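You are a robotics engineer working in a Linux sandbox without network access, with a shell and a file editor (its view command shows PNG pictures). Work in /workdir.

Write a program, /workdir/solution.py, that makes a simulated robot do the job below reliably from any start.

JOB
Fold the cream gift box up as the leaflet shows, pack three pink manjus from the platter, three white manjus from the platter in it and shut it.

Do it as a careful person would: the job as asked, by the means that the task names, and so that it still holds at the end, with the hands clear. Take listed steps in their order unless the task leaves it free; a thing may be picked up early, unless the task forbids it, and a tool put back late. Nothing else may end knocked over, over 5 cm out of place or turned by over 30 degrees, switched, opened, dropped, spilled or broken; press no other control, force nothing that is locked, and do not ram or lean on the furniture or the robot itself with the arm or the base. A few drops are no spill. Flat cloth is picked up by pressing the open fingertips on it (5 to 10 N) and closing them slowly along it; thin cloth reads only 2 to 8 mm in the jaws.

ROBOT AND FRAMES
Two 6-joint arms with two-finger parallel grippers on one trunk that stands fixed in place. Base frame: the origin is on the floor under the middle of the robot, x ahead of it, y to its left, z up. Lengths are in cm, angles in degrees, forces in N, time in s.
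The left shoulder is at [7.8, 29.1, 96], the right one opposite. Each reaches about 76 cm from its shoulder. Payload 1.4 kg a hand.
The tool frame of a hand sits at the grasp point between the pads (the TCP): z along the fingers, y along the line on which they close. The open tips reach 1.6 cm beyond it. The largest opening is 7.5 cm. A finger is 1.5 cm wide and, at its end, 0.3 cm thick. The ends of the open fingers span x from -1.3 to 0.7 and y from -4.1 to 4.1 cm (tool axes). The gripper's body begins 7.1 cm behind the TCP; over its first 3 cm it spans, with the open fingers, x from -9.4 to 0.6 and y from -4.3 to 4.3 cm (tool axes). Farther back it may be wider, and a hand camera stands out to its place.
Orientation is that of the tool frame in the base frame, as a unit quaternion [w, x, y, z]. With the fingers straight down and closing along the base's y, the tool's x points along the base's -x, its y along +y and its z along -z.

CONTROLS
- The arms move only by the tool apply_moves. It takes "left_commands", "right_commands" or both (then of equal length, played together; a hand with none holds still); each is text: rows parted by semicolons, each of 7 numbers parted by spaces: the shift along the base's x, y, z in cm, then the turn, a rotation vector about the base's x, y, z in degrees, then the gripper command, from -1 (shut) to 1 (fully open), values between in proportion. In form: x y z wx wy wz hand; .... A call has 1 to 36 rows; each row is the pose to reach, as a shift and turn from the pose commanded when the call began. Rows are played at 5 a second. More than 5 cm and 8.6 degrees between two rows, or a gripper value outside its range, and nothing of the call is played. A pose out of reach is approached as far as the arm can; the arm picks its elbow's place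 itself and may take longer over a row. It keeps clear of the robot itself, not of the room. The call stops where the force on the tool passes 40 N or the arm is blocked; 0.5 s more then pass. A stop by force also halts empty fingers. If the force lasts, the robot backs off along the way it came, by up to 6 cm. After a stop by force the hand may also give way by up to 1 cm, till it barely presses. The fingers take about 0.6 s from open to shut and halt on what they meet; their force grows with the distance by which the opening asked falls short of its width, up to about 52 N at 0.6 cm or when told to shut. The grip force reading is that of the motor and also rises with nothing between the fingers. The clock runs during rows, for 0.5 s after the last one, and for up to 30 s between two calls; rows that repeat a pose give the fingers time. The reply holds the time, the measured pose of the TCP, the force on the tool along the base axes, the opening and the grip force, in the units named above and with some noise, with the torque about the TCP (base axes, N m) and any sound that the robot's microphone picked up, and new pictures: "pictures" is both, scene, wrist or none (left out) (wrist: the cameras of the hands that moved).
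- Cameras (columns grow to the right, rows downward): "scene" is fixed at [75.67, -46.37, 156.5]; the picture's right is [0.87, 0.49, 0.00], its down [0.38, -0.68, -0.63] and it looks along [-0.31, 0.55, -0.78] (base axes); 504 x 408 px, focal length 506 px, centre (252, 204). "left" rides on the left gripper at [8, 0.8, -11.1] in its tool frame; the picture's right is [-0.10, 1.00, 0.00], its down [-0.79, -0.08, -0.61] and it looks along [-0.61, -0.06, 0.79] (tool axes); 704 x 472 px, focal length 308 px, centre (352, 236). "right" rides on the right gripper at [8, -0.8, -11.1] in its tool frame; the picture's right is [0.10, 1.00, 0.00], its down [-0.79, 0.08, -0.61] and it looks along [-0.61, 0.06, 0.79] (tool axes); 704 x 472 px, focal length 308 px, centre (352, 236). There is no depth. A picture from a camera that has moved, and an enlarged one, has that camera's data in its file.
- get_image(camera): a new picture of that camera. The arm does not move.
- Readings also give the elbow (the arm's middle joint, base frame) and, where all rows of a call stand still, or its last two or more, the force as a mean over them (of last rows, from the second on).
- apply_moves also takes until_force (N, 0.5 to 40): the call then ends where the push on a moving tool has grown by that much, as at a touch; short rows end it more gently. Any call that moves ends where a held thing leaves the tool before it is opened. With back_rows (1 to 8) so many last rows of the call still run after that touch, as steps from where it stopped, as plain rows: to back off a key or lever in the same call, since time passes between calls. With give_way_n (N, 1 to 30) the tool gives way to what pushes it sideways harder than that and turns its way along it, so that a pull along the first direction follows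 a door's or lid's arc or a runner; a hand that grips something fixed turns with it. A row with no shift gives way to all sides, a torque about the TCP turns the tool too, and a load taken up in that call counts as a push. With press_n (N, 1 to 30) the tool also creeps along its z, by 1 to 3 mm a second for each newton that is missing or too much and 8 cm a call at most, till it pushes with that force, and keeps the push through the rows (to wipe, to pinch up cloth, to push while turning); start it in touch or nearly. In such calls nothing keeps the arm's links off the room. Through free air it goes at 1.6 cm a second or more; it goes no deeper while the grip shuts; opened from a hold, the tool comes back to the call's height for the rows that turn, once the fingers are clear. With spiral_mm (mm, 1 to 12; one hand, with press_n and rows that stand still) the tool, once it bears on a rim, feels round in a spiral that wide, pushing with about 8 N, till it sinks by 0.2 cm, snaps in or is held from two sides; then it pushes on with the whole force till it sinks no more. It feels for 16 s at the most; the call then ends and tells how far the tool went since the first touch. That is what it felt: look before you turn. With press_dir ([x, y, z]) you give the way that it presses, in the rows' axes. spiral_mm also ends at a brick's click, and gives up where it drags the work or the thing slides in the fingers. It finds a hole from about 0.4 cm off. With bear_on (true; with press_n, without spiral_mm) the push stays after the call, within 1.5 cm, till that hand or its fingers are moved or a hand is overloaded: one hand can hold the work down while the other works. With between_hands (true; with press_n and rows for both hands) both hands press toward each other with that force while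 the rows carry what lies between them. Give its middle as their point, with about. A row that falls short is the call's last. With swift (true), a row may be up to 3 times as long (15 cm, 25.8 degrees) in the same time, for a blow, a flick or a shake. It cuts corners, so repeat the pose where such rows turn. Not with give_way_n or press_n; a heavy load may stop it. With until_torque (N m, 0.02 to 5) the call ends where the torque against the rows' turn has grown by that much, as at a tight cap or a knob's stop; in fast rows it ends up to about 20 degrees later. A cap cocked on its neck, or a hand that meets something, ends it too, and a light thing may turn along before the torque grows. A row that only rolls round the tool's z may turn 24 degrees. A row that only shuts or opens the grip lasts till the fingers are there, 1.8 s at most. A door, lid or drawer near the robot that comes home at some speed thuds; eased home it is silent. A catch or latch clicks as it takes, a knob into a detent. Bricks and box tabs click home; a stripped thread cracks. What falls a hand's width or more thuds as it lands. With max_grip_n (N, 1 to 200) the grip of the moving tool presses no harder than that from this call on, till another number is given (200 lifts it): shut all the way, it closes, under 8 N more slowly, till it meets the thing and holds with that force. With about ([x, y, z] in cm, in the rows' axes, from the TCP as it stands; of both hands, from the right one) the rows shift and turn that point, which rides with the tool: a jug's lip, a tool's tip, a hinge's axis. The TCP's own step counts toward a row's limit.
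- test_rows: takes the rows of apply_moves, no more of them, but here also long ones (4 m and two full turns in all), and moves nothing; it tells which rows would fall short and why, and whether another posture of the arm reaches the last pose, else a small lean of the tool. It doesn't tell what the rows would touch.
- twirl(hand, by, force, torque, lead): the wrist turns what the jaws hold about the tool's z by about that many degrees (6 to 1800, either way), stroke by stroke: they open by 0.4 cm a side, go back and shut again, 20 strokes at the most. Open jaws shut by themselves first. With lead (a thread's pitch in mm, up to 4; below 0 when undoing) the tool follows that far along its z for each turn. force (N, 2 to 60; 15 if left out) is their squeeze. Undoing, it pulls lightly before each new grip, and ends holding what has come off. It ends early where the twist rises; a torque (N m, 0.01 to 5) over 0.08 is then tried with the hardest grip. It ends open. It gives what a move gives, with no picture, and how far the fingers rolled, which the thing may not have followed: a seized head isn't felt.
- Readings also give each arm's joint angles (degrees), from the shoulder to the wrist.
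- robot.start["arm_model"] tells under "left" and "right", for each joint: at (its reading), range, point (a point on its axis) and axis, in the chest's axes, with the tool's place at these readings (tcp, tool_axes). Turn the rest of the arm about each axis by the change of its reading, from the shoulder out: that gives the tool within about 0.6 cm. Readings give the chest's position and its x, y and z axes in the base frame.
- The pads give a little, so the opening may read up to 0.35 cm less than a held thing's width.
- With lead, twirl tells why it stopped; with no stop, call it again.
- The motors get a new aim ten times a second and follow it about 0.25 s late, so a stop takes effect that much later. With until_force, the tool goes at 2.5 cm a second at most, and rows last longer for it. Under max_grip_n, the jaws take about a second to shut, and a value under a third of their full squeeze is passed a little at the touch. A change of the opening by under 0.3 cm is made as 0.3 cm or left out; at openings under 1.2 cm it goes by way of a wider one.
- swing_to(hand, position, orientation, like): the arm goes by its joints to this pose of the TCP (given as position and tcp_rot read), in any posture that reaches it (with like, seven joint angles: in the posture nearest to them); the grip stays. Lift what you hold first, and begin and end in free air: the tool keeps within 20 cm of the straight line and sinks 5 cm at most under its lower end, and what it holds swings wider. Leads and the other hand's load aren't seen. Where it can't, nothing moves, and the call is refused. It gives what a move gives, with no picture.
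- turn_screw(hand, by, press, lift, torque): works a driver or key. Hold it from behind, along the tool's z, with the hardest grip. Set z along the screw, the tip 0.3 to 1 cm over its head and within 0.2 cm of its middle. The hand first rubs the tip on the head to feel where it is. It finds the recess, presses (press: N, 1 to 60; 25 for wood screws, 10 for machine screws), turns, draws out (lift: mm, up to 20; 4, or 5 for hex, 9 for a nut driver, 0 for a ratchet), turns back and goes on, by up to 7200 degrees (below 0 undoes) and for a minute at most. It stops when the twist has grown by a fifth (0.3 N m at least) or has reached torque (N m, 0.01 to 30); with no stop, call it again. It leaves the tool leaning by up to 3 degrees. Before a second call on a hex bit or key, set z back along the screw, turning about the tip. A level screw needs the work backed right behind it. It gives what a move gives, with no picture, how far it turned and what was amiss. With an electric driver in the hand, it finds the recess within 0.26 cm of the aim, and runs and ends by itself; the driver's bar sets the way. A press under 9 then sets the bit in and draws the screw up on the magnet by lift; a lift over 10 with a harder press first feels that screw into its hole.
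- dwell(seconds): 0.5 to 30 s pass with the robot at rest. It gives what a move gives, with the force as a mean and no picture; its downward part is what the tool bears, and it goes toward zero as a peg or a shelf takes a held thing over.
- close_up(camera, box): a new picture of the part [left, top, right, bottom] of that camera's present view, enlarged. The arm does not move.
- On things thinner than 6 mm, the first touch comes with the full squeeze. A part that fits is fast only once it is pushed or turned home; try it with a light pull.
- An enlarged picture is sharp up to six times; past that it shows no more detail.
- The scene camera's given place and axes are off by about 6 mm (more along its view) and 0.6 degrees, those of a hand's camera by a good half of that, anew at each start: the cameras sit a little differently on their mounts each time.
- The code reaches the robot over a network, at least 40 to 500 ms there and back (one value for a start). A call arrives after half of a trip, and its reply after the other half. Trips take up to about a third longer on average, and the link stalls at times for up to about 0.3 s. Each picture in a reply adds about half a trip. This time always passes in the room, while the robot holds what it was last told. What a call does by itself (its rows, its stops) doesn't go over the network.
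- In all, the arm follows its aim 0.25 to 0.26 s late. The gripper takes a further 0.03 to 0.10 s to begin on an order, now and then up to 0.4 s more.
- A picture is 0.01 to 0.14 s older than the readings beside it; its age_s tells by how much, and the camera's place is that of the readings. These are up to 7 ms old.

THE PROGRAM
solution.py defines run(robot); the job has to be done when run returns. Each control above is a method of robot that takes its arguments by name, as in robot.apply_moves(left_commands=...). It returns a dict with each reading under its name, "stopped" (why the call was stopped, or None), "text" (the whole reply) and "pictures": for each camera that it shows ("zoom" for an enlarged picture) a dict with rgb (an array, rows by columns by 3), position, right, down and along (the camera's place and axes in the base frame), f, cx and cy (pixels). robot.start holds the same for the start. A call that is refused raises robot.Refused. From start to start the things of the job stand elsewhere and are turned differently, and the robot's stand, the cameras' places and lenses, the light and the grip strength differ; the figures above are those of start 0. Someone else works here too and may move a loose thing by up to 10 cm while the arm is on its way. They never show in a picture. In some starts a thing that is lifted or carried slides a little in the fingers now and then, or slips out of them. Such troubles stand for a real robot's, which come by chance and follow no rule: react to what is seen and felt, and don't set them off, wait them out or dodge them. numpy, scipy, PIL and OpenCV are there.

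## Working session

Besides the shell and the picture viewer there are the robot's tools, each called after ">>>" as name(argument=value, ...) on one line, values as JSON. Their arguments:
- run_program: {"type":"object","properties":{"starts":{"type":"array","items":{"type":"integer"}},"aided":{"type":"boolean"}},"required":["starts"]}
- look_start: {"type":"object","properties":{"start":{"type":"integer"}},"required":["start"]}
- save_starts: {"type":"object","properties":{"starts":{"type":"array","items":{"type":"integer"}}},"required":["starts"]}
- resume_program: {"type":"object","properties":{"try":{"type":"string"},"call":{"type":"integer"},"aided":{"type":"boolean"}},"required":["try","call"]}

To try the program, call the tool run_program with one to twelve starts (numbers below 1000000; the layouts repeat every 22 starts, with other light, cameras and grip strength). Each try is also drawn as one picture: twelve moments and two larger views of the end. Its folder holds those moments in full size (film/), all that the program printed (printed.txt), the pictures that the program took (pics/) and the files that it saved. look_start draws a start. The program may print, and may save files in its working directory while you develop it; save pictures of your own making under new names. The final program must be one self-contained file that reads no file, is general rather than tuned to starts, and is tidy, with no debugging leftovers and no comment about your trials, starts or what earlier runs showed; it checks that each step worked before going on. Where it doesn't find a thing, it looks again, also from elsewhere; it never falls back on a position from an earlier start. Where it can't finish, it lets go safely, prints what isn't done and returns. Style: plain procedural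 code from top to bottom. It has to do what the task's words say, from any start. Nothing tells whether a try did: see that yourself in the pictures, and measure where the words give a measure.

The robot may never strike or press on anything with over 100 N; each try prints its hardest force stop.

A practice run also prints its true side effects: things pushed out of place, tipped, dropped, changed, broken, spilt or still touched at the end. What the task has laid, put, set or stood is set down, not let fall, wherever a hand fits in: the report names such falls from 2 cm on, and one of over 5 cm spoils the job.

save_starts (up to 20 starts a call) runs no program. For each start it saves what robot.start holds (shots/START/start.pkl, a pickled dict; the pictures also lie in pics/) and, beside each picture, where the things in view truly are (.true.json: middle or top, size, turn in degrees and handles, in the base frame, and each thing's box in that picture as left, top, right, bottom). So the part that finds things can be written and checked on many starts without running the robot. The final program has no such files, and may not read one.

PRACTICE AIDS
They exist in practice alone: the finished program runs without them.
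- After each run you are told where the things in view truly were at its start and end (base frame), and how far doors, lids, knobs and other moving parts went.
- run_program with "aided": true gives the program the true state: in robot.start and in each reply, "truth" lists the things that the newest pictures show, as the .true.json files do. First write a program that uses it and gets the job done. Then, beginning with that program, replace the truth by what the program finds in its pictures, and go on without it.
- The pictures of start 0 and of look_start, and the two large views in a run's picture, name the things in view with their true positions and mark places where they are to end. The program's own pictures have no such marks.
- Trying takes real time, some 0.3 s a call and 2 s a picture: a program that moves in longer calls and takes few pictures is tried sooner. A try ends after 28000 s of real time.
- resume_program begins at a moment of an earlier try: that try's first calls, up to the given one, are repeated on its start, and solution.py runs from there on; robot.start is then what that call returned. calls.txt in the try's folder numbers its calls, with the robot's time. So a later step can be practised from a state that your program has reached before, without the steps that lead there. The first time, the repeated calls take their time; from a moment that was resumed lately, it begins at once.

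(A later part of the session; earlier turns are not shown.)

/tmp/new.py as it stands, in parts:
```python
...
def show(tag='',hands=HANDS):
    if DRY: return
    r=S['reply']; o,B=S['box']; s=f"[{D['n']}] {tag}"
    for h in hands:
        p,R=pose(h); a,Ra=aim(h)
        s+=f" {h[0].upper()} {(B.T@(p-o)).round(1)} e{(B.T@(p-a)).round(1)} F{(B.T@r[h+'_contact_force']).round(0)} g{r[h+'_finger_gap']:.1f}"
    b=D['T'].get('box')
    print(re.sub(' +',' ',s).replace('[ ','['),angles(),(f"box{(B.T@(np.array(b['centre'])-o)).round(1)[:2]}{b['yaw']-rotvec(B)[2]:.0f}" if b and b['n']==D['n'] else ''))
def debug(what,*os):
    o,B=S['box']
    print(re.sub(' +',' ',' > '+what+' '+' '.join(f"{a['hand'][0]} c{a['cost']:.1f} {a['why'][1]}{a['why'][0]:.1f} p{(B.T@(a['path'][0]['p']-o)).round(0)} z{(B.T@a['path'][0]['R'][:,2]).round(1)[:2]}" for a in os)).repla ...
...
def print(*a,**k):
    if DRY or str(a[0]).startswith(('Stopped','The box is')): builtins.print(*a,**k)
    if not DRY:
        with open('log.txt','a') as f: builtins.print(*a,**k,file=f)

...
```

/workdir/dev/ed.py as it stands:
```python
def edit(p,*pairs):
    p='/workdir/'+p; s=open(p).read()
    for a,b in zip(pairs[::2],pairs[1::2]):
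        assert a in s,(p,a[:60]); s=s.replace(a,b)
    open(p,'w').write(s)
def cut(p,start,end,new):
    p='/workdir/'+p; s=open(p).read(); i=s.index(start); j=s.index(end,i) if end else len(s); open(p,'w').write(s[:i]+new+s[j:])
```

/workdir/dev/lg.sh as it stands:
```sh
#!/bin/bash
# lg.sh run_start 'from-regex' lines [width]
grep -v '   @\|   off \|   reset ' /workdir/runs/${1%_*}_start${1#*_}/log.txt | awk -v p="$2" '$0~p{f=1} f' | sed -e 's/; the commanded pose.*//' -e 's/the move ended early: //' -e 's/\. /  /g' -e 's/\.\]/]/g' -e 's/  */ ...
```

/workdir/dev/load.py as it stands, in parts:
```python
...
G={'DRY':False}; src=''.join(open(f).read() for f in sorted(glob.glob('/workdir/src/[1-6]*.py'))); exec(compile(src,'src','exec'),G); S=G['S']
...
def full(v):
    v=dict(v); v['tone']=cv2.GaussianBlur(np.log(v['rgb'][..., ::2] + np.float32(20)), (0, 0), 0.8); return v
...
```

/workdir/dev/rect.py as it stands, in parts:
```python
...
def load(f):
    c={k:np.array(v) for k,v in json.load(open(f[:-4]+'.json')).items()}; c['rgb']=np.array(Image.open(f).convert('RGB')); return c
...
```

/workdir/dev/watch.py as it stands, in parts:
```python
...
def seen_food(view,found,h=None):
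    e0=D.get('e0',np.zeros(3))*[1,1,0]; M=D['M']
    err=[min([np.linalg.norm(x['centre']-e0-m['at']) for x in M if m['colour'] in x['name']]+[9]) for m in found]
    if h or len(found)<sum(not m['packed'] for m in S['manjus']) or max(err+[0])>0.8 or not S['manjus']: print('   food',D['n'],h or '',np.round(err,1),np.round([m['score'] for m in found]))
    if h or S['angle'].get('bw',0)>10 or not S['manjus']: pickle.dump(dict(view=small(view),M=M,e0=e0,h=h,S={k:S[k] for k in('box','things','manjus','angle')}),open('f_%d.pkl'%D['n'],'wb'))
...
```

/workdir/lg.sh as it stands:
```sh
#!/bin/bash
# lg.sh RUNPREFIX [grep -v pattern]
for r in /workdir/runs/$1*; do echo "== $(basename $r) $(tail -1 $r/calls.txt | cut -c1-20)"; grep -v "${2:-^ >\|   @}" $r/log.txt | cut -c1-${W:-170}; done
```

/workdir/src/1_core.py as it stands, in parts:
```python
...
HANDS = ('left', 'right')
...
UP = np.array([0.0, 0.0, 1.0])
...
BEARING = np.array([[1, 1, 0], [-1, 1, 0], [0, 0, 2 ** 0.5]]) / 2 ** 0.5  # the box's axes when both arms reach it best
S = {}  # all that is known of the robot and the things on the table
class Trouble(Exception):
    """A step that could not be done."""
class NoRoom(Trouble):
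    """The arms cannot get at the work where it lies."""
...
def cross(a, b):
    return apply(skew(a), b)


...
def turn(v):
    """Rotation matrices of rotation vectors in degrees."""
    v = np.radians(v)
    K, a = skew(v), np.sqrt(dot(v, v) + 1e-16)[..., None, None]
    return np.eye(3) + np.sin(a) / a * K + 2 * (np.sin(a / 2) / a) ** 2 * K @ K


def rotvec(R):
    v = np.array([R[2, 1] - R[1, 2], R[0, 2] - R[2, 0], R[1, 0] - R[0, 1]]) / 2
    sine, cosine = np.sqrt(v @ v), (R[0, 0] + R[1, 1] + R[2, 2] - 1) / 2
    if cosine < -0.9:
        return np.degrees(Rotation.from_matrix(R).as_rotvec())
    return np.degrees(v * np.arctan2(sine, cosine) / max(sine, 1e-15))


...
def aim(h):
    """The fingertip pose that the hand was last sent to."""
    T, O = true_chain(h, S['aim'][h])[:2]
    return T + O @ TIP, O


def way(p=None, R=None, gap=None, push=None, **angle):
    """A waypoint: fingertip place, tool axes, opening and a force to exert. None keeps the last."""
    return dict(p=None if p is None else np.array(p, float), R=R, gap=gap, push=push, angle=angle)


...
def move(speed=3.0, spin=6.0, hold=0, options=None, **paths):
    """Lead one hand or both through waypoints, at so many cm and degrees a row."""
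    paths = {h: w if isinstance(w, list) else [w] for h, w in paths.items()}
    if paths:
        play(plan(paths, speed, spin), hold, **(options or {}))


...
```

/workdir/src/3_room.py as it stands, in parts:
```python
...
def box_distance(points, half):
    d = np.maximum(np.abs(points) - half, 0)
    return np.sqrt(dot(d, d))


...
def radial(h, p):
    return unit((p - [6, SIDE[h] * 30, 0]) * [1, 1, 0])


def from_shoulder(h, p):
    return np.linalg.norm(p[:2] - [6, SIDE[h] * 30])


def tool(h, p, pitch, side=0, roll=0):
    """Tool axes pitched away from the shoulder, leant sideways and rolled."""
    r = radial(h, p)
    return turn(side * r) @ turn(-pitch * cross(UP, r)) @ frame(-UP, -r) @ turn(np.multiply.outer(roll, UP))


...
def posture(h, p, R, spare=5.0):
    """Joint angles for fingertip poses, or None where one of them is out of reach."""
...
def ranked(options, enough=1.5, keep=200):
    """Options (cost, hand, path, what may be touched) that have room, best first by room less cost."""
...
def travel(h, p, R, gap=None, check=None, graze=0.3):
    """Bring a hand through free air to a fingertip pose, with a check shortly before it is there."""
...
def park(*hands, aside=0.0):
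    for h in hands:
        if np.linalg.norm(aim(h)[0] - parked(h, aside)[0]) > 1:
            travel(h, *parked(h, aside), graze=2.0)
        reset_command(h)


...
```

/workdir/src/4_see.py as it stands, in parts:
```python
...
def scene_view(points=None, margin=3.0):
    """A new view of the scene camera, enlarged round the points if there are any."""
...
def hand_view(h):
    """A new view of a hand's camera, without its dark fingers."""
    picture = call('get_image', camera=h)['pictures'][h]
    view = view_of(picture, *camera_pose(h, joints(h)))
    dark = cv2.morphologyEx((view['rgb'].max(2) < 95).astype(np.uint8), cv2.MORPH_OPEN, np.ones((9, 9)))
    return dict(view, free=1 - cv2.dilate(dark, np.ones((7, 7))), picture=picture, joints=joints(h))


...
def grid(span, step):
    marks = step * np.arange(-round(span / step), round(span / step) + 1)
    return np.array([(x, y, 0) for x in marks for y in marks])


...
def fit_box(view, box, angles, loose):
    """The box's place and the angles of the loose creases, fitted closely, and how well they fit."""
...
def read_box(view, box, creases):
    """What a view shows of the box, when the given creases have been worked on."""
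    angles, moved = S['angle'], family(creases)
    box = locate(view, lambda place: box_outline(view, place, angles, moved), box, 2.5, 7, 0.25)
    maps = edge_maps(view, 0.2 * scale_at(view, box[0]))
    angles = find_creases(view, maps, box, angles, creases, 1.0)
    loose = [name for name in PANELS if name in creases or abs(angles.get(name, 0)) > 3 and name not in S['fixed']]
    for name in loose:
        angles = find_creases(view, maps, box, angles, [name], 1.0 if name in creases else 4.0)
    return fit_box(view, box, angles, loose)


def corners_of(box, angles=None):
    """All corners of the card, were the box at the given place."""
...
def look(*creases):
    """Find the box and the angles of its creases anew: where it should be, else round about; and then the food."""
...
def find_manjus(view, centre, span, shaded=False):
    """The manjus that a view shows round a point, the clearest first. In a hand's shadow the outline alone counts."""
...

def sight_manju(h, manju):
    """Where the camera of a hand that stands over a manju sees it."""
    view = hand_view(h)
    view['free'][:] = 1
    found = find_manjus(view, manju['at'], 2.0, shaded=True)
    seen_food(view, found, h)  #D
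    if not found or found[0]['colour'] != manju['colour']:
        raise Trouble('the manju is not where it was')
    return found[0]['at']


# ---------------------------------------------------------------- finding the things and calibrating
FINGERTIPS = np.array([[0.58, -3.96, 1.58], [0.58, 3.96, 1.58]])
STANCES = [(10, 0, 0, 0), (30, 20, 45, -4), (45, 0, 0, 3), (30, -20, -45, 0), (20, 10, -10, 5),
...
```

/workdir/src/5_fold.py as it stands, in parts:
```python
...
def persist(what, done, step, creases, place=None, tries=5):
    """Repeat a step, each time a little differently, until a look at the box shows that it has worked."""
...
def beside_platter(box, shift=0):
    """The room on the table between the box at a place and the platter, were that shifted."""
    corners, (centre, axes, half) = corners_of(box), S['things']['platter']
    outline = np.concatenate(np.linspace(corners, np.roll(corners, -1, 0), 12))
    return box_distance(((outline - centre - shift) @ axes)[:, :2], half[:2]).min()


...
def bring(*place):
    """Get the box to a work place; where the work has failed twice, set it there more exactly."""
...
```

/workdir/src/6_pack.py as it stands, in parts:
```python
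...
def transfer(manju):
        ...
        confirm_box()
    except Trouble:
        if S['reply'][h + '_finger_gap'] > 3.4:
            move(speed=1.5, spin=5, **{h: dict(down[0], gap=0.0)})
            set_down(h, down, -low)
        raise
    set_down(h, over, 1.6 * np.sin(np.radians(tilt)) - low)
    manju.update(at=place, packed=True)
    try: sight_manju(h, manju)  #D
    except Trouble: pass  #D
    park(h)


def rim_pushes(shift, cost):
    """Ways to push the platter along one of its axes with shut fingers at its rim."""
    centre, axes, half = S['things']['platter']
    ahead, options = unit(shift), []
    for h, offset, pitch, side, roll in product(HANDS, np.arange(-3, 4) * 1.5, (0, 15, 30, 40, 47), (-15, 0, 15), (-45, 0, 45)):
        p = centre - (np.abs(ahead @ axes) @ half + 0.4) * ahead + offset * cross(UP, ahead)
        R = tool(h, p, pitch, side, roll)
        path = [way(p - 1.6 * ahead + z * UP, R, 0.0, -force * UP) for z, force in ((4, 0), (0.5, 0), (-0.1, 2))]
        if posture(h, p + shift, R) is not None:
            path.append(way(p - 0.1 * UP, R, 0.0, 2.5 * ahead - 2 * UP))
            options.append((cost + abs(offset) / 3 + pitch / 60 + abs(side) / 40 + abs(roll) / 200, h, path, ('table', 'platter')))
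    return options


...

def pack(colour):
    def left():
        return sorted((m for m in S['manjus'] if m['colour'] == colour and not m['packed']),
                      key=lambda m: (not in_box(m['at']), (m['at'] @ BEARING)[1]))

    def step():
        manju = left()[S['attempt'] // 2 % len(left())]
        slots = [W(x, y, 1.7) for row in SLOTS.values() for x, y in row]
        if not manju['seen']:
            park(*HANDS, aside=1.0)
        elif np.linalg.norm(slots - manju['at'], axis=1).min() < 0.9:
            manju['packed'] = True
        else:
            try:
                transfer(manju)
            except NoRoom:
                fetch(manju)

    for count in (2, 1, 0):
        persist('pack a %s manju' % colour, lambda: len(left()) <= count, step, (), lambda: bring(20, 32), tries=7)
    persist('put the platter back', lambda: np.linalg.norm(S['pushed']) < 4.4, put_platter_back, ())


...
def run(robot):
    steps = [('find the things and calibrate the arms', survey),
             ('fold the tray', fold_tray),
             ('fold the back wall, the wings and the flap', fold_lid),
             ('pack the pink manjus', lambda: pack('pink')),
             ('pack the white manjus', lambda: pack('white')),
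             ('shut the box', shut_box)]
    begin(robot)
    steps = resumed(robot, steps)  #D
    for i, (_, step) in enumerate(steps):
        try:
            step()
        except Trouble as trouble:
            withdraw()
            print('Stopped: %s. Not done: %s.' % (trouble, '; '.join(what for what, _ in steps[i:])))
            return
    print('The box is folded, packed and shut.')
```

```bash
cd /workdir; cat dev/load.py; dev/lg.sh 082_28 'calibrated' 22 170; echo; dev/lg.sh 082_40 'calibrated' 22 170
```

```text
import sys,os,pickle,glob,numpy as np,cv2
os.makedirs('/tmp/dry',exist_ok=True); os.chdir('/tmp/dry')
G={'DRY':False}; src=''.join(open(f).read() for f in sorted(glob.glob('/workdir/src/[1-6]*.py'))); exec(compile(src,'src','exec'),G); S=G['S']
G['seen']=G['seen_food']=G['debug']=G['show']=lambda *a,**k:None
def full(v):
    v=dict(v); v['tone']=cv2.GaussianBlur(np.log(v['rgb'][..., ::2] + np.float32(20)), (0, 0), 0.8); return v
np.set_printoptions(precision=2, suppress=True, linewidth=200)
 calibrated 0.45 0.99 [0.99 1 0.99 0.99 0.96 0.97 0.98 0.9 0.98 0.97]
 = [45] look u6.0 v39.3 -54 q1.00 e[0 0] -0
 > move the box l c3.0 robot6.3 p[0 3 3] z[0 0] 
[51] dragged L [7.4 0.7 0.1] e[0.1 -0 -0.2] F[-4 1 9] g7.0 box[ 5 -1.2]2
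 = [54] look u10.4 v37.6 -52 q0.86 e[-0.1 -0 ] -0 rs0 ls85/0
 > move the box l c0.0 lbe1.5 p[-10 3 7] z[0 0] 
[60] moved L [-8.5 0.4 3.4] e[0.1 -0 0 ] F[-0 1 -2] g0.0 box[ 0.3 -0.1]-0
 = [63] look u10.4 v37.6 -52 q0.87 e[-0.1 -0 ] -0 ls85/0
 > move the box l c0.2 lbe1.5 p[-10 3 7] z[0 0] 
[69] moved L [-8.4 0.5 3.4] e[0 0.1 0 ] F[1 1 -0] g0.0 box[ 0.3 -0.1]-0
 = [72] look u10.4 v37.6 -52 q0.86 e[-0.1 -0 ] -0 ls85/0
 > move the box l c0.5 lbe1.5 p[-10 3 7] z[0 0] 
[78] moved L [-8.4 0.3 3.4] e[0 -0.1 0.1] F[1 1 -1] g0.0 box[ 0.3 -0.1]-0
 = [81] look u10.4 v37.6 -52 q0.86 e[-0.1 -0 ] -0 ls85/0
 > move the box l c0.5 robot2.2 p[-10 -0 7] z[0 0] 
[87] moved L [-8 -2.8 3.4] e[0 -0.2 -0 ] F[1 1 -0] g0.0 box[ 0.3 -0.1]-0
 = [90] look u10.4 v37.6 -52 q0.86 e[-0.1 -0 ] -0 ls85/0
 > move the box l c0.3 lbe1.5 p[-10 3 7] z[0 0] 
[96] moved L [-8.3 0.6 3.5] e[0.2 0.1 0.1] F[0 1 -1] g0.0 box[ 0.3 -0.1]-0
 = [99] look u10.4 v37.6 -52 q0.87 e[-0.1 -0 ] -0 ls85/0
Stopped: could not move the box Not done: fold the tray; fold the back wall, the wings and the flap; pack the pink manjus; pack the white manjus; shut the box.

 calibrated 0.52 0.99 [0.95 0.94 0.96 1 0.96 0.99 0.97 0.9 0.97 0.9 ]
 food 43 [0.9 0.9 0.9 0.9 0.8 0.8] [7 7 7 7 7 7]
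 = [45] look u10.4 v50.6 -43 q0.99 e[0 0] 0
 > move the box l c3.0 base8.5 p[-0 3 3] z[0 0] 
[51] dragged L [6.5 -12.2 0.3] e[0.2 -0.4 -0 ] F[0 4 7] g7.0 box[ 4.5 -9.7]0
 = [54] look u14.6 v40.6 -43 q0.99 e[ 0.1 -0 ] 0 rs0 ls0
 > move the box l c3.2 base8.5 p[0 3 3] z[0 0] 
[60] dragged L [2.2 -1.8 0.1] e[-0.1 -0.2 -0.2] F[-2 4 10] g7.0 box[ 2.6 -2.9]-2
 = [63] look u16.6 v37.2 -45 q0.84 e[0 0] -0 rs0 ls79/0
 > fold the right side r c1.5 platter3.3 p[13 -6 3] z[-0.1 0.1] l c0.9 robot0.5 p[-6 -5 0] z[0.4 0.3] ap0.6
[71] up R [11.2 -6.2 2.2] e[0.1 -0.2 -1 ] F[11 1 0] g6.6 rs=21 box[0.7 0.4]-0
[74] over R [4.8 -5.9 3 ] e[-0.5 0.1 0.7] F[4 -1 9] g3.8 rfe=-10 rs=140 rbe=-10 box[0.7 0.4]-0
 = [80] look u16.7 v37.3 -45 q0.72 e[ 0 -0] -0 rs85 ls79/0
 > move the box l c0.0 lbe1.5 p[-11 3 7] z[0 0] 
[86] moved L [-11 1.1 3.4] e[-0.1 -0.2 0.1] F[1 2 -2] g0.0 box[0.6 0.4]-0
 = [89] look u16.7 v37.3 -45 q0.71 e[ 0 -0] -0 ls79/0
 > move the box l c0.1 rbe1.5 p[10 3 7] z[0 0] 
[95] moved L [10.2 1.2 3.3] e[-0.1 0 -0.1] F[4 1 -1] g0.2 rfe=-6 rs=90 rbe=-6 box[ 0.3 -0.9]-0
 = [98] look u16.3 v35.9 -45 q0.71 e[0 0] 0 ls79/0 rbe0/-6
 > fold the left back ear l c0.0 bw2.6 p[-11 11 7] z[0.1 -0 ] r c0.8 rfe3.0 p[5 -10 0] z[-0 0.4] ap2.6
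[106] pinch L [-10.8 10.8 2.5] e[-0.2 -0.2 -0.4] F[0 -0 1] g0.0 fw=-2 box[0.7 0.4]0
[107] over L [-8.9 4.1 3.1] e[-0.1 0.1 0 ] F[1 0 -1] g0.0 rs=84 box[0.6 0.4]0
```

```bash
cd /workdir; cat > /tmp/e.py <<'E'
from ed import *
edit('src/4_see.py','''    return fit_box(view, box, angles, loose)


def corners_of''','''    best = fit_box(view, box, angles, loose)
    for name, other in product(creases, (S['angle'], {})):
        rival = {**best[1], **{k: other.get(k, 0) for k in ([name, 'iw'] if name == 'wt' else [name])}}
        if name != 'iw' and max(abs(rival[k] - best[1].get(k, 0)) for k in rival) > 15:
            best = max(best, fit_box(view, box, rival, loose), key=lambda o: o[2] + 0.02 * (o is best))
    return best


def corners_of''')
E
cd dev; PYTHONPATH=. python3 /tmp/e.py
cat > t8.py <<'E'
exec(open('/workdir/dev/load.py').read())
import time
n=0
for f in sorted(glob.glob('/workdir/runs/%s/v_*.pkl'%sys.argv[1])):
    d=pickle.load(open(f,'rb'))
    if d['kind']!='look' or not d['creases']: continue
    S['angle']=d['prior']; S['fixed']=set(G['LOCKED']) if d['prior'].get('wt',0)==80 else set()
    box,a,q=G['read_box'](full(d['view']),d['guess'],d['creases']); n+=1
    old=d['res'][1]; tr=d['truth']
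    bad=[f"{k} {old.get(k,0):.0f}>{a.get(k,0):.0f}/{tr.get(k,-99):.0f}" for k in d['creases'] if abs(old.get(k,0)-a.get(k,0))>3 or (k in tr and abs(tr[k]-a.get(k,0))>7)]
    if bad: print(f[14:],'q%.2f>%.2f'%(d['res'][2],q),*bad,flush=True)
print(n,'views')
E
(timeout 560 python3 t8.py '082_start[23]*' > /tmp/a.txt 2>&1 &) ; timeout 560 python3 t8.py '08[02]_start[4179]*' > /tmp/b.txt 2>&1; sleep 45; cat /tmp/a.txt /tmp/b.txt
```

```text
082_start25/v_259.pkl q0.84>0.85 wt 37>37/82
082_start27/v_228.pkl q0.81>0.86 wt 64>81/79 iw 115>101/-99
082_start28/v_54.pkl q0.86>1.00 ls 85>0/0
082_start29/v_317.pkl q0.75>0.79 wt 63>81/-99 iw 115>100/-99
082_start30/v_247.pkl q0.87>0.92 wt 38>38/84
082_start31/v_182.pkl q0.92>0.92 lfe 96>96/88
082_start32/v_199.pkl q0.92>0.92 lfe 99>99/89
082_start32/v_264.pkl q0.84>0.86 wt 47>47/88
082_start35/v_267.pkl q0.82>0.87 wt 44>80/-99 iw 117>100/-99
160 views
080_start16/v_252.pkl q0.68>0.67 wt 67>66/87
080_start16/v_254.pkl q0.68>0.67 wt 67>66/87
080_start18/v_290.pkl q0.79>0.83 wt 46>46/84
080_start4/v_561.pkl q0.63>0.63 l 94>94/83 lf 70>70/93
080_start4/v_585.pkl q0.69>0.69 lf 68>68/90
082_start40/v_63.pkl q0.84>0.97 ls 79>0/0
082_start43/v_266.pkl q0.83>0.85 wt 66>66/81
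113 views
```

```bash
cd /workdir; dev/lg.sh 082_43 'crease the back' 26 170; echo; dev/lg.sh 082_30 'crease the back' 70 170 | tail -42
```

```text
 > crease the back wall l c0.2 llw1.4 p[-10 -1 8] z[0 0.2] 
 = [376] look u18.2 v32.2 -45 q0.78 e[ 0.2 -0.2] 0 bw24
 > pack r c0.6 manjus1.3 p[18 4 7] z[-0.2 0.3] r c0.2 iw1.1 p[-0 -3 7] z[-0.1 0.3] 
 food 380 right [0.3] [7]
[382] down R [17.2 4 1.5] e[-0.4 -0 0 ] F[-0 1 1] g7.1 bw=24 rbe=90 box[0.6 0.5]0
[383] grip R [17.2 4 1.1] e[-0.4 -0.1 -0.3] F[0 1 2] g4.5 box[0.6 0.5]0
[388] set R [0 -3.1 0.6] e[-0 -0.4 -0.3] F[-1 -0 1] g4.5 ls=91 lbe=90 box[0.6 0.5]0
 food 391 right [] []
 = [393] look u18.2 v32.2 -45 q0.79 e[ 0.1 -0.2] 0
 > pack l c0.5 rlw0.8 p[16 10 7] z[0.6 0 ] l c0.8 rs0.4 p[6 -3 7] z[0.3 -0.5] 
 food 397 left [0.3] [7]
[400] down L [15.7 9.7 1.5] e[-0.1 0.1 -0.2] F[-0 0 0] g7.0 box[0.6 0.5]0
[401] grip L [15.7 9.4 1.4] e[-0 -0.1 -0.3] F[-1 -0 2] g4.5 box[0.6 0.5]0
[406] set L [6.1 -3.3 1 ] e[-0.3 -0.2 -0.2] F[-0 1 3] g4.5 box[0.6 0.5]0
 food 409 left [0.3] [6]
 = [411] look u18.2 v32.2 -45 q0.78 e[ 0.1 -0.2] 0
 > pack l c0.3 rlw1.1 p[15 18 7] z[0.3 0.1] l c0.3 manjus0.8 p[0 3 7] z[0.3 0.2] 
 food 415 left [] []
Trying to pack a pink manju: the manju is not where it was
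 = [421] look u18.2 v32.2 -45 q0.77 e[ 0.1 -0.2] 0
 > pack l c0.6 rlw1.1 p[15 18 7] z[0.3 0.1] l c0.5 manjus0.8 p[0 3 7] z[0.3 0.2] 
 food 425 left [] []
Trying to pack a pink manju: the manju is not where it was
 = [431] look u18.2 v32.2 -45 q0.78 e[ 0.1 -0.2] 0
 > move the box l c0.0 base2.9 p[-10 3 7] z[0 0] 
[437] moved L [-9.8 2.6 3.2] e[-0.5 -0.1 -0.2] F[-2 1 0] g0.2 llw=93 box[0.7 0.4]0

 = [374] look u19.3 v31.8 -45 q0.83 e[-0.1 -0.1] -0
 > pack r c0.6 manjus2.0 p[30 14 7] z[0.3 0.7] r c0.6 wt1.6 p[-0 4 7] z[-0.1 0.8] 
 food 378 right [0.8] [5]
[381] down R [30.7 13.7 2.2] e[-0 0.2 0.5] F[1 -1 1] g7.0 box[-0.5 -0.5]-0
[382] grip R [30.8 13.8 2 ] e[0 0.3 0.3] F[-0 0 1] g4.3 box[-0.5 -0.5]-0
[389] set R [-0.1 3.6 1.6] e[-0.1 -0.4 -0.4] F[1 -1 1] g4.3 box[-0.5 -0.5]-0
 food 392 right [] []
 = [394] look u19.3 v31.8 -45 q0.82 e[-0.1 -0.1] -0
 > pack r c0.4 manjus3.4 p[38 -2 7] z[0.3 0.5] r c0.8 rbe0.6 p[6 3 7] z[0.5 0.3] 
 food 398 right [0.2] [6]
[403] down R [38.3 -1.9 1.7] e[-0.3 -0 -0 ] F[-1 1 1] g7.0 box[-0.5 -0.5]-0
[404] grip R [38.2 -2 1.4] e[-0.3 -0.2 -0.4] F[-0 -1 1] g4.5 box[-0.5 -0.5]-0
[410] set R [6.5 3.5 1 ] e[0 -0.2 -0.4] F[0 -2 1] g4.5 box[-0.5 -0.5]-0
 food 413 right [0.3] [6]
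 = [415] look u19.3 v31.8 -45 q0.82 e[-0.1 -0.1] -0
 > pack r c0.5 manjus3.7 p[38 6 7] z[0.3 0.6] r c0.5 manjus0.3 p[-6 4 7] z[-0.1 0.6] 
 food 419 right [0.2] [7]
[424] down R [38.2 6.3 1.4] e[-0.3 -0.1 -0.4] F[-1 -2 1] g7.0 box[-0.5 -0.5]-0
[425] grip R [38.4 6.2 1.3] e[-0.1 -0.2 -0.5] F[-2 -3 0] g4.5 box[-0.5 -0.5]-0
[430] set R [-6.1 3.9 1.1] e[0.1 0 -0 ] F[-0 0 1] g4.5 box[-0.5 -0.5]-0
 food 433 right [0.1] [6]
 = [435] look u19.3 v31.8 -45 q0.86 e[-0 -0.1] -0
 > move the platter r c-0.9 table1.4 p[43 6 4] z[0.4 0.6] 
[438] pushed R [37.3 6 0.2] e[-0.4 0 -0.1] F[3 1 2] g0.0 box[-0.5 -0.4]-0
 = [441] look u19.3 v31.8 -45 q0.85 e[-0 -0.1] -0
 = [444] look u19.2 v31.8 -45 q0.86 e[-0 -0.1] -0
Trying to pack a white manju: no room to move the platter
 = [446] look u19.2 v31.8 -45 q0.85 e[-0 -0.1] -0
 > move the box l c0.3 manjus1.4 p[10 0 7] z[0 0] 
[452] moved L [10.4 -0.2 3.1] e[-0.5 -0.3 -0.3] F[-3 0 0] g0.2 box[-0.4 -0.4]-0
 = [455] look u19.4 v31.8 -44 q0.87 e[-0 -0] -1
Trying to pack a white manju: no room to move the platter
 = [457] look u19.4 v31.8 -44 q0.85 e[-0 -0] -1
Trying to pack a white manju: no room to move the platter
 = [459] look u19.4 v31.8 -44 q0.85 e[-0 -0] -1
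Trying to pack a white manju: no room to move the platter
 = [461] look u19.4 v31.8 -44 q0.86 e[-0 -0] -1
Trying to pack a white manju: no room to move the platter
 = [463] look u19.4 v31.8 -44 q0.85 e[-0 -0] -1
Trying to pack a white manju: no room to move the platter
 = [465] look u19.4 v31.8 -44 q0.85 e[-0 -0] -1
Stopped: could not pack a white manju Not done: pack the white manjus; shut the box.
```

```bash
cd /workdir; grep -l 'has been moved' runs/*/log.txt | head -20; grep -h 'has been moved' runs/0[78]*/log.txt | cut -c1-100 | sort | uniq -c; cat runs/082_start30/printed.txt | head; cd dev; cat > t9.py <<'E'
exec(open('/workdir/dev/load.py').read())
def load(run,n):
    a,b,r,_=pickle.load(open('/workdir/runs/%s/state_%d.pkl'%(run,n),'rb')); S.update(a); S['reply']=r; return b
E
cat > /tmp/t.py <<'E'
exec(open('/workdir/dev/t9.py').read())
B=G['BEARING']
for n in (435,441,465):
    D=load('082_start30',n); c,ax,half=S['things']['platter']
    print(n,'platter',c@B,G['rotvec'](ax@B.T),half,'pushed',S['pushed'],'front',S['front'])
    for m in S['manjus']:
        if not m['packed']: print(m['colour'],m['at'],m['at']@B,[round(G['from_shoulder'](h,m['at']),1) for h in G['HANDS']],m['seen'])
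    print([ (np.array(x['centre'])) for x in D['M'] if np.array(x['centre'])[0]>60])
print(S['cal']['right'])
E
python3 /tmp/t.py
```

```text
Stopped: could not pack a white manju. Not done: pack the white manjus; shut the box.Traceback (most recent call last):
  File "/tmp/t.py", line 4, in <module>
    D=load('082_start30',n); c,ax,half=S['things']['platter']
  File "<string>", line 3, in load
FileNotFoundError: [Errno 2] No such file or directory: '/workdir/runs/082_start30/state_435.pkl'
```

```bash
cd /workdir; ls runs/082_start30 | grep state | tr '\n' ' '; sed -i 's/(435,441,465)/(436,442,466)/' /tmp/t.py; python3 /tmp/t.py
```

```text
state_106.pkl state_123.pkl state_140.pkl state_157.pkl state_166.pkl state_183.pkl state_197.pkl state_215.pkl state_248.pkl state_257.pkl state_274.pkl state_292.pkl state_301.pkl state_318.pkl state_327.pkl state_338.pkl state_355.pkl state_375.pkl state_395.pkl state_416.pkl state_436.pkl state_443.pkl state_445.pkl state_447.pkl state_456.pkl state_458.pkl state_46.pkl state_460.pkl state_462.pkl state_464.pkl state_466.pkl state_63.pkl state_72.pkl state_89.pkl 436 platter [53.44 38.06 72.4 ] [0.   0.   0.28] [ 6.86 10.87  0.4 ] pushed [0. 0. 0.] front 15.330224388035298
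white [72.96 -8.14 74.2 ] [57.35 45.83 74.2 ] [np.float64(77.1), np.float64(70.4)] True
[array([72.3, -8.3, 74.2])]Traceback (most recent call last):
  File "/tmp/t.py", line 4, in <module>
    D=load('082_start30',n); c,ax,half=S['things']['platter']
  File "<string>", line 3, in load
FileNotFoundError: [Errno 2] No such file or directory: '/workdir/runs/082_start30/state_442.pkl'
```

```bash
cd /workdir; sed -i 's/(436,442,466)/(443,445,466)/' /tmp/t.py; python3 /tmp/t.py; ls runs/082_start30/film runs/082_start30/pics | tail -30 | tr '\n' ' '
```

```text
443 platter [49.26 40.7  72.4 ] [  0.    0.  -18.3] [ 6.85 10.87  0.4 ] pushed [0. 0. 0.] front 15.330224388035298
white [72.36 -6.18 74.2 ] [55.54 46.8  74.2 ] [np.float64(75.6), np.float64(70.5)] True
[array([71.7, -6.3, 74.2])]
445 platter [49.25 40.71 72.4 ] [  0.     0.   -18.31] [ 6.86 10.89  0.4 ] pushed [-1.09  4.82  0.  ] front 15.330224388035298
white [72.37 -6.17 74.2 ] [55.54 46.81 74.2 ] [np.float64(75.6), np.float64(70.5)] True
[array([71.7, -6.3, 74.2])]
466 platter [49.25 40.71 72.4 ] [  0.     0.   -18.31] [ 6.85 10.89  0.4 ] pushed [-1.09  4.82  0.  ] front 15.330224388035298
white [72.37 -6.17 74.2 ] [55.54 46.81 74.2 ] [np.float64(75.6), np.float64(70.5)] True
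[array([71.7, -6.3, 74.2])]
[ 0.2   0.11 -0.56 -3.91 -0.69 -3.08 -0.    0.06  0.02  0.52  0.57 -0.   -0.16 -0.73 -0.04 -0.51 -0.33  0.38 -0.    0.01  0.02  0.23  0.08 -0.48 -0.03  0.75  0.  ]
500_zoom.json 500_zoom.png 501_zoom.json 501_zoom.png 503_zoom.json 503_zoom.png 510_zoom.json 510_zoom.png 511_zoom.json 511_zoom.png 512_zoom.json 512_zoom.png 513_zoom.json 513_zoom.png 514_zoom.json 514_zoom.png 515_zoom.json 515_zoom.png 516_zoom.json 516_zoom.png 517_zoom.json 517_zoom.png 518_zoom.json 518_zoom.png 519_zoom.json 519_zoom.png 520_zoom.json 520_zoom.png 521_zoom.json 521_zoom.png 
```

```bash
cd /workdir; grep -A3 'move the platter' runs/08[02]_*/log.txt | grep -v 'no room\|@' | cut -c1-140 | head -14; cat mont.py | head -30; python3 - <<'E'
import pickle,glob,cv2,numpy as np
fs=sorted(glob.glob('/workdir/runs/082_start30/f_4[34]*.pkl')); print(fs)
ims=[pickle.load(open(f,'rb'))['view']['rgb'] for f in fs if f[-7:-4] in('436','443')]
cv2.imwrite('/workdir/view/a.png',np.hstack([cv2.resize(i,(504,408)) for i in ims])[...,::-1])
E
```

```text
runs/082_start25/log.txt: > move the platter r c-2.7 table1.4 p[36. 11. 4.] z[0.3 0.7] 
runs/082_start25/log.txt-[461] pushed R [30.8 10.9 0.4] e[0. 0.2 0.1] F[4. 3. 3.] g0.0  box[ 1.1 -0. ]-1
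runs/082_start25/log.txt- = [464] look u19.4 v32.1 -45 q0.80 e[-0.1 -0.1] -1
--
runs/082_start25/log.txt: > move the platter l c-0.2 rlw1.4 p[24. 26. 4.] z[0.6 0.3] 
runs/082_start25/log.txt-[470] pushed L [22.7 20.6 0.2] e[-0. -0.2 -0.1] F[3. 3. 2.] g0.0  box[ 1.1 -0. ]-1
runs/082_start25/log.txt- = [473] look u19.4 v32.1 -45 q0.80 e[-0.1 -0.1] -1
--
runs/082_start30/log.txt: > move the platter r c-0.9 table1.4 p[43. 6. 4.] z[0.4 0.6] 
runs/082_start30/log.txt-[438] pushed R [37.3 6. 0.2] e[-0.4 0. -0.1] F[3. 1. 2.] g0.0  box[-0.5 -0.4]-0
runs/082_start30/log.txt- = [441] look u19.3 v31.8 -45 q0.85 e[-0. -0.1] -0
--
runs/082_start30/log.txt- = [446] look u19.2 v31.8 -45 q0.85 e[-0. -0.1] -0
runs/082_start30/log.txt- > move the box l c0.3 manjus1.4 p[10. 0. 7.] z[0. 0.] 
import sys,glob
from PIL import Image,ImageDraw
# mont.py pattern cols [scale] [run]
d=sorted(glob.glob('runs/*'))[-1] if len(sys.argv)<5 else glob.glob('runs/%s_*'%sys.argv[4])[0]
fs=sorted(sum([glob.glob(d+'/'+p) for p in sys.argv[1].split(',')],[])); cols=int(sys.argv[2]); sc=float(sys.argv[3]) if len(sys.argv)>3 else 1
ims=[Image.open(f).convert('RGB') for f in fs]
w=int(max(i.width for i in ims)*sc); h=int(max(i.height for i in ims)*sc)
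W=Image.new('RGB',(w*cols,h*((len(ims)+cols-1)//cols)))
for j,(f,im) in enumerate(zip(fs,ims)):
    im=im.resize((int(im.width*sc),int(im.height*sc)),Image.LANCZOS); dr=ImageDraw.Draw(im); dr.rectangle([0,0,90,12],fill='black'); dr.text((2,0),f.split('/')[-1][:-4],fill='yellow')
    W.paste(im,((j%cols)*w,(j//cols)*h))
W.save('view/a.png'); print(d,len(fs),W.size)
['/workdir/runs/082_start30/f_433.pkl', '/workdir/runs/082_start30/f_436.pkl', '/workdir/runs/082_start30/f_443.pkl', '/workdir/runs/082_start30/f_445.pkl', '/workdir/runs/082_start30/f_447.pkl']
```

View /workdir/view/a.png

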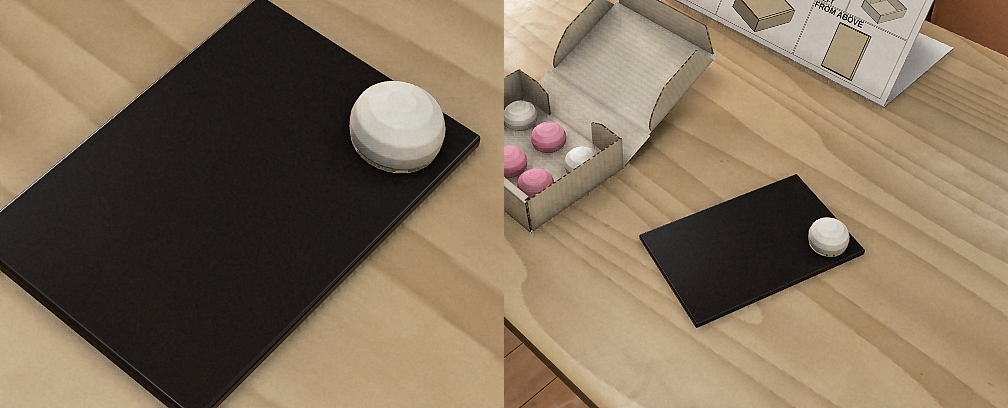

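```bash
cd /workdir; cat > /tmp/e.py <<'E'
from ed import *
cut('src/6_pack.py','def rim_pushes','def pack(colour)','''def rim_pushes(p, inward, step, cost):
    """Ways to push at a point of the platter's rim with shut fingers."""
    options = []
    for h, pitch, side, roll in product(HANDS, (0, 20, 35, 45, 55), range(-30, 31, 15), (-80, -40, 0, 40, 80)):
        if from_shoulder(h, p) < 55 + 0.4 * pitch:
            R = tool(h, p, pitch, side, roll)
            path = [way(p - 1.6 * inward + z * UP, R, 0.0, -force * UP) for z, force in ((4, 0), (0.5, 0), (-0.1, 2))]
            path.append(way(p - 0.1 * UP, R, 0.0, 2.5 * inward - 2 * UP))
            if posture(h, p + step, R) is not None:
                options.append((cost + pitch / 100 + abs(side) / 80 + abs(roll) / 400, h, path, ('table', 'platter')))
    return options


def astray(pushed):
    """The share of their limits that the platter's shift and turn have used up."""
    return max(np.hypot(*pushed[:2]) / 5, abs(pushed[2]) / 30)


def push_platter(cost):
    """Push the platter where the slide and turn to be expected cost least, and keep count of them."""
    centre, axes, half = S['things']['platter']
    heavy = np.mean([centre] + [m['at'] for m in S['manjus'] if not m['packed']], 0)
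    pushes = []
    for k, sense, offset, slant, length in product((0, 1), (-1, 1), np.linspace(-0.8, 0.8, 9), (-15, 0, 15), (1.5, 2.5, 3.5)):
        inward = sense * axes[:, k]
        p = centre - (half[k] + 0.4) * inward + offset * half[1 - k] * axes[:, 1 - k]
        step, lever = length * turn(slant * UP) @ inward, (p - heavy) * [1, 1, 0]
        spin = cross(lever, step) / (80 + lever @ lever)
        shift = step + cross(spin, centre - p)
        if beside_platter(S['box'], shift) > 0.5 and ((centre + shift) @ BEARING)[1] > S['front'] + 8:
            pushes.append((cost(shift, np.degrees(spin)) + 5 * abs(spin[2]), p, inward, step, shift))
    for price, p, inward, step, shift in sorted((o for o in pushes if o[0] < -0.3), key=lambda o: o[0]):
        for a in ranked(rim_pushes(p, inward, step, price))[:1]:
            debug('move the platter', a); print('   expect', step @ BEARING, shift @ BEARING)  #D
            h, path = a['hand'], a['path']
            travel(h, path[0]['p'], path[0]['R'], 0.0)
            move(speed=0.7, hold=1, **{h: path[1:] + [way(path[3]['p'] + step)]}); show('pushed', [h])  #S
            move(speed=1.0, **{h: [way(aim(h)[0] - 1.5 * inward, push=np.zeros(3)), way(path[0]['p'] + step)]})
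            park(h)
            S['things']['platter'] = centre + shift, axes, half
            look()
            now = S['things']['platter']
            S['pushed'] = S['pushed'] + now[0] - centre + rotvec(now[1] @ axes.T)
            print('   pushed', S['pushed'] @ BEARING)  #D
            return
    raise NoRoom('no room to move the platter')


def distance(point):
    return min(from_shoulder(h, point) for h in HANDS)


def fetch(manju):
    """Bring the platter a little nearer for a manju on it that lies too far away."""
    def cost(shift, spin):
        moved = manju['at'] + shift + cross(np.radians(spin), manju['at'] - centre)
        return max(distance(moved) - distance(manju['at']), -3) + 2 * max(0, astray(S['pushed'] + shift + spin) - 0.75)

    centre, axes, half = S['things']['platter']
    if distance(manju['at']) < 62 or box_distance((manju['at'] - centre) @ axes, half) > 2:
        raise Trouble('there is no room for a hand at the manju')
    push_platter(cost)


def bring_food():
    """Bring all manjus within reach while they still load the platter evenly, so that it slides straight."""
    def far():
        return [m for m in S['manjus'] if not m['packed'] and all(
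            posture(h, m['at'] + 1.2 * radial(h, m['at']), tool(h, m['at'], 52)) is None for h in HANDS)]

    with suppress(Trouble):
        persist('bring the platter nearer', lambda: not far(), lambda: fetch(far()[0]), (), tries=3)


def put_platter_back():
    persist('put the platter back', lambda: astray(S['pushed']) < 0.87,
            lambda: push_platter(lambda shift, spin: 5 * (max(0.4, astray(S['pushed'] + shift + spin)) - astray(S['pushed']))), ())


''')
edit('src/6_pack.py','''    for count in (2, 1, 0):
        persist('pack a %s manju' % colour, lambda: len(left()) <= count, step, (), lambda: bring(20, 32), tries=7)
    persist('put the platter back', lambda: np.linalg.norm(S['pushed']) < 4.4, put_platter_back, ())
''','''    for count in (2, 1, 0):
        persist('pack a %s manju' % colour, lambda: len(left()) <= count, step, (), lambda: bring(20, 32), tries=7)
''',"""             ('pack the pink manjus', lambda: pack('pink')),
             ('pack the white manjus', lambda: pack('white')),
""","""             ('bring the manjus within reach', bring_food),
             ('pack the pink manjus', lambda: pack('pink')),
             ('pack the white manjus', lambda: pack('white')),
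             ('leave the platter at its place', put_platter_back),
""")
cut('src/4_see.py','def sight_manju','# ---------------------------------------------------------------- finding the things','''def sight_manju(h, manju):
    """Where a manju is seen by the camera of the hand that stands over it, or else by the scene camera."""
    for camera in (lambda: hand_view(h), lambda: scene_view(manju['at'] + grid(8, 8), 0)):
        view = camera()
        view['free'][:] = 1
        found = find_manjus(view, manju['at'], 2.0, shaded=True)
        seen_food(view, found, h)  #D
        if found and found[0]['colour'] == manju['colour']:
            return found[0]['at']
    raise Trouble('the manju is not where it was')


''')
edit('src/6_pack.py','''    try: sight_manju(h, manju)  #D
    except Trouble: pass  #D
''','')
E
cd dev; PYTHONPATH=. python3 /tmp/e.py; cat ed.py; cat dry.py | head -70; cat alldry.sh
```

```text
def edit(p,*pairs):
    p='/workdir/'+p; s=open(p).read()
    for a,b in zip(pairs[::2],pairs[1::2]):
        assert a in s,(p,a[:60]); s=s.replace(a,b)
    open(p,'w').write(s)
def cut(p,start,end,new):
    p='/workdir/'+p; s=open(p).read(); i=s.index(start); j=s.index(end,i) if end else len(s); open(p,'w').write(s[:i]+new+s[j:])
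"""dry run: python3 dry.py start [why]  (solution.py with a perfect kinematic robot)"""
import sys,os,pickle,json,numpy as np,time
os.makedirs('/tmp/dry',exist_ok=True); os.chdir('/tmp/dry')
G={'DRY':True,'WHYALL':len(sys.argv)>2}; exec(compile(open('/workdir/solution.py').read(),'solution.py','exec'),G); S=G['S']
k=int(sys.argv[1]) if len(sys.argv)>1 else 0
st=pickle.load(open(f'/workdir/shots/{k}/start.pkl','rb'))
st['truth']=json.load(open(f'/workdir/shots/{k}/pics/000_scene.true.json'))['things']
class Fake:
    start=st; Refused=RuntimeError
    def __getattr__(s,n): return lambda **k: dict({a:b for a,b in st.items() if a!='truth'},text='',stopped=None)
_play=G['play']
def play(rows,hold=0,**o):
    _play(rows,hold,**o); r=S['reply']=dict(S['reply'])
    for h in G['HANDS']:
        r[h+'_joint angles']=list(np.insert(S['aim'][h],2,0)); r[h+'_finger_gap']=S['grip'][h] or (4.4 if S['angle'].get('bw',0)>10 else 0.9)
G['play']=play; G['joints']=lambda h:S['aim'][h]
_d=G['call']
def call(n,**k):
    r=S['reply']; out=_d(n,**k); S['reply']=r; S['clicks']+=2; return out
G['call']=call
t=time.time(); G['run'](Fake()); print('dry done',k,G['D']['n'],'calls',round(time.time()-t),'s')
#!/bin/bash
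# alldry.sh starts... : dry runs, two at a time; prints troubles and the last line
cd /workdir/dev; printf '%s\n' "$@" | xargs -P2 -I{} sh -c 'OMP_NUM_THREADS=1 python3 dry.py {} > /tmp/d{}.txt 2>&1'
for k in "$@"; do echo "$k: $(grep -c 'move the box' /tmp/d$k.txt) moves, $(grep -c 'move the platter' /tmp/d$k.txt) platter, $(grep -c 'ear' /tmp/d$k.txt) ears; $(tail -2 /tmp/d$k.txt | head -1 | cut -c1-100)"; grep -h 'Trying\|lack\|While' /tmp/d$k.txt | sort | uniq -c | cut -c1-120; grep -h 'ap-' /tmp/d$k.txt | cut -c1-140; done
```

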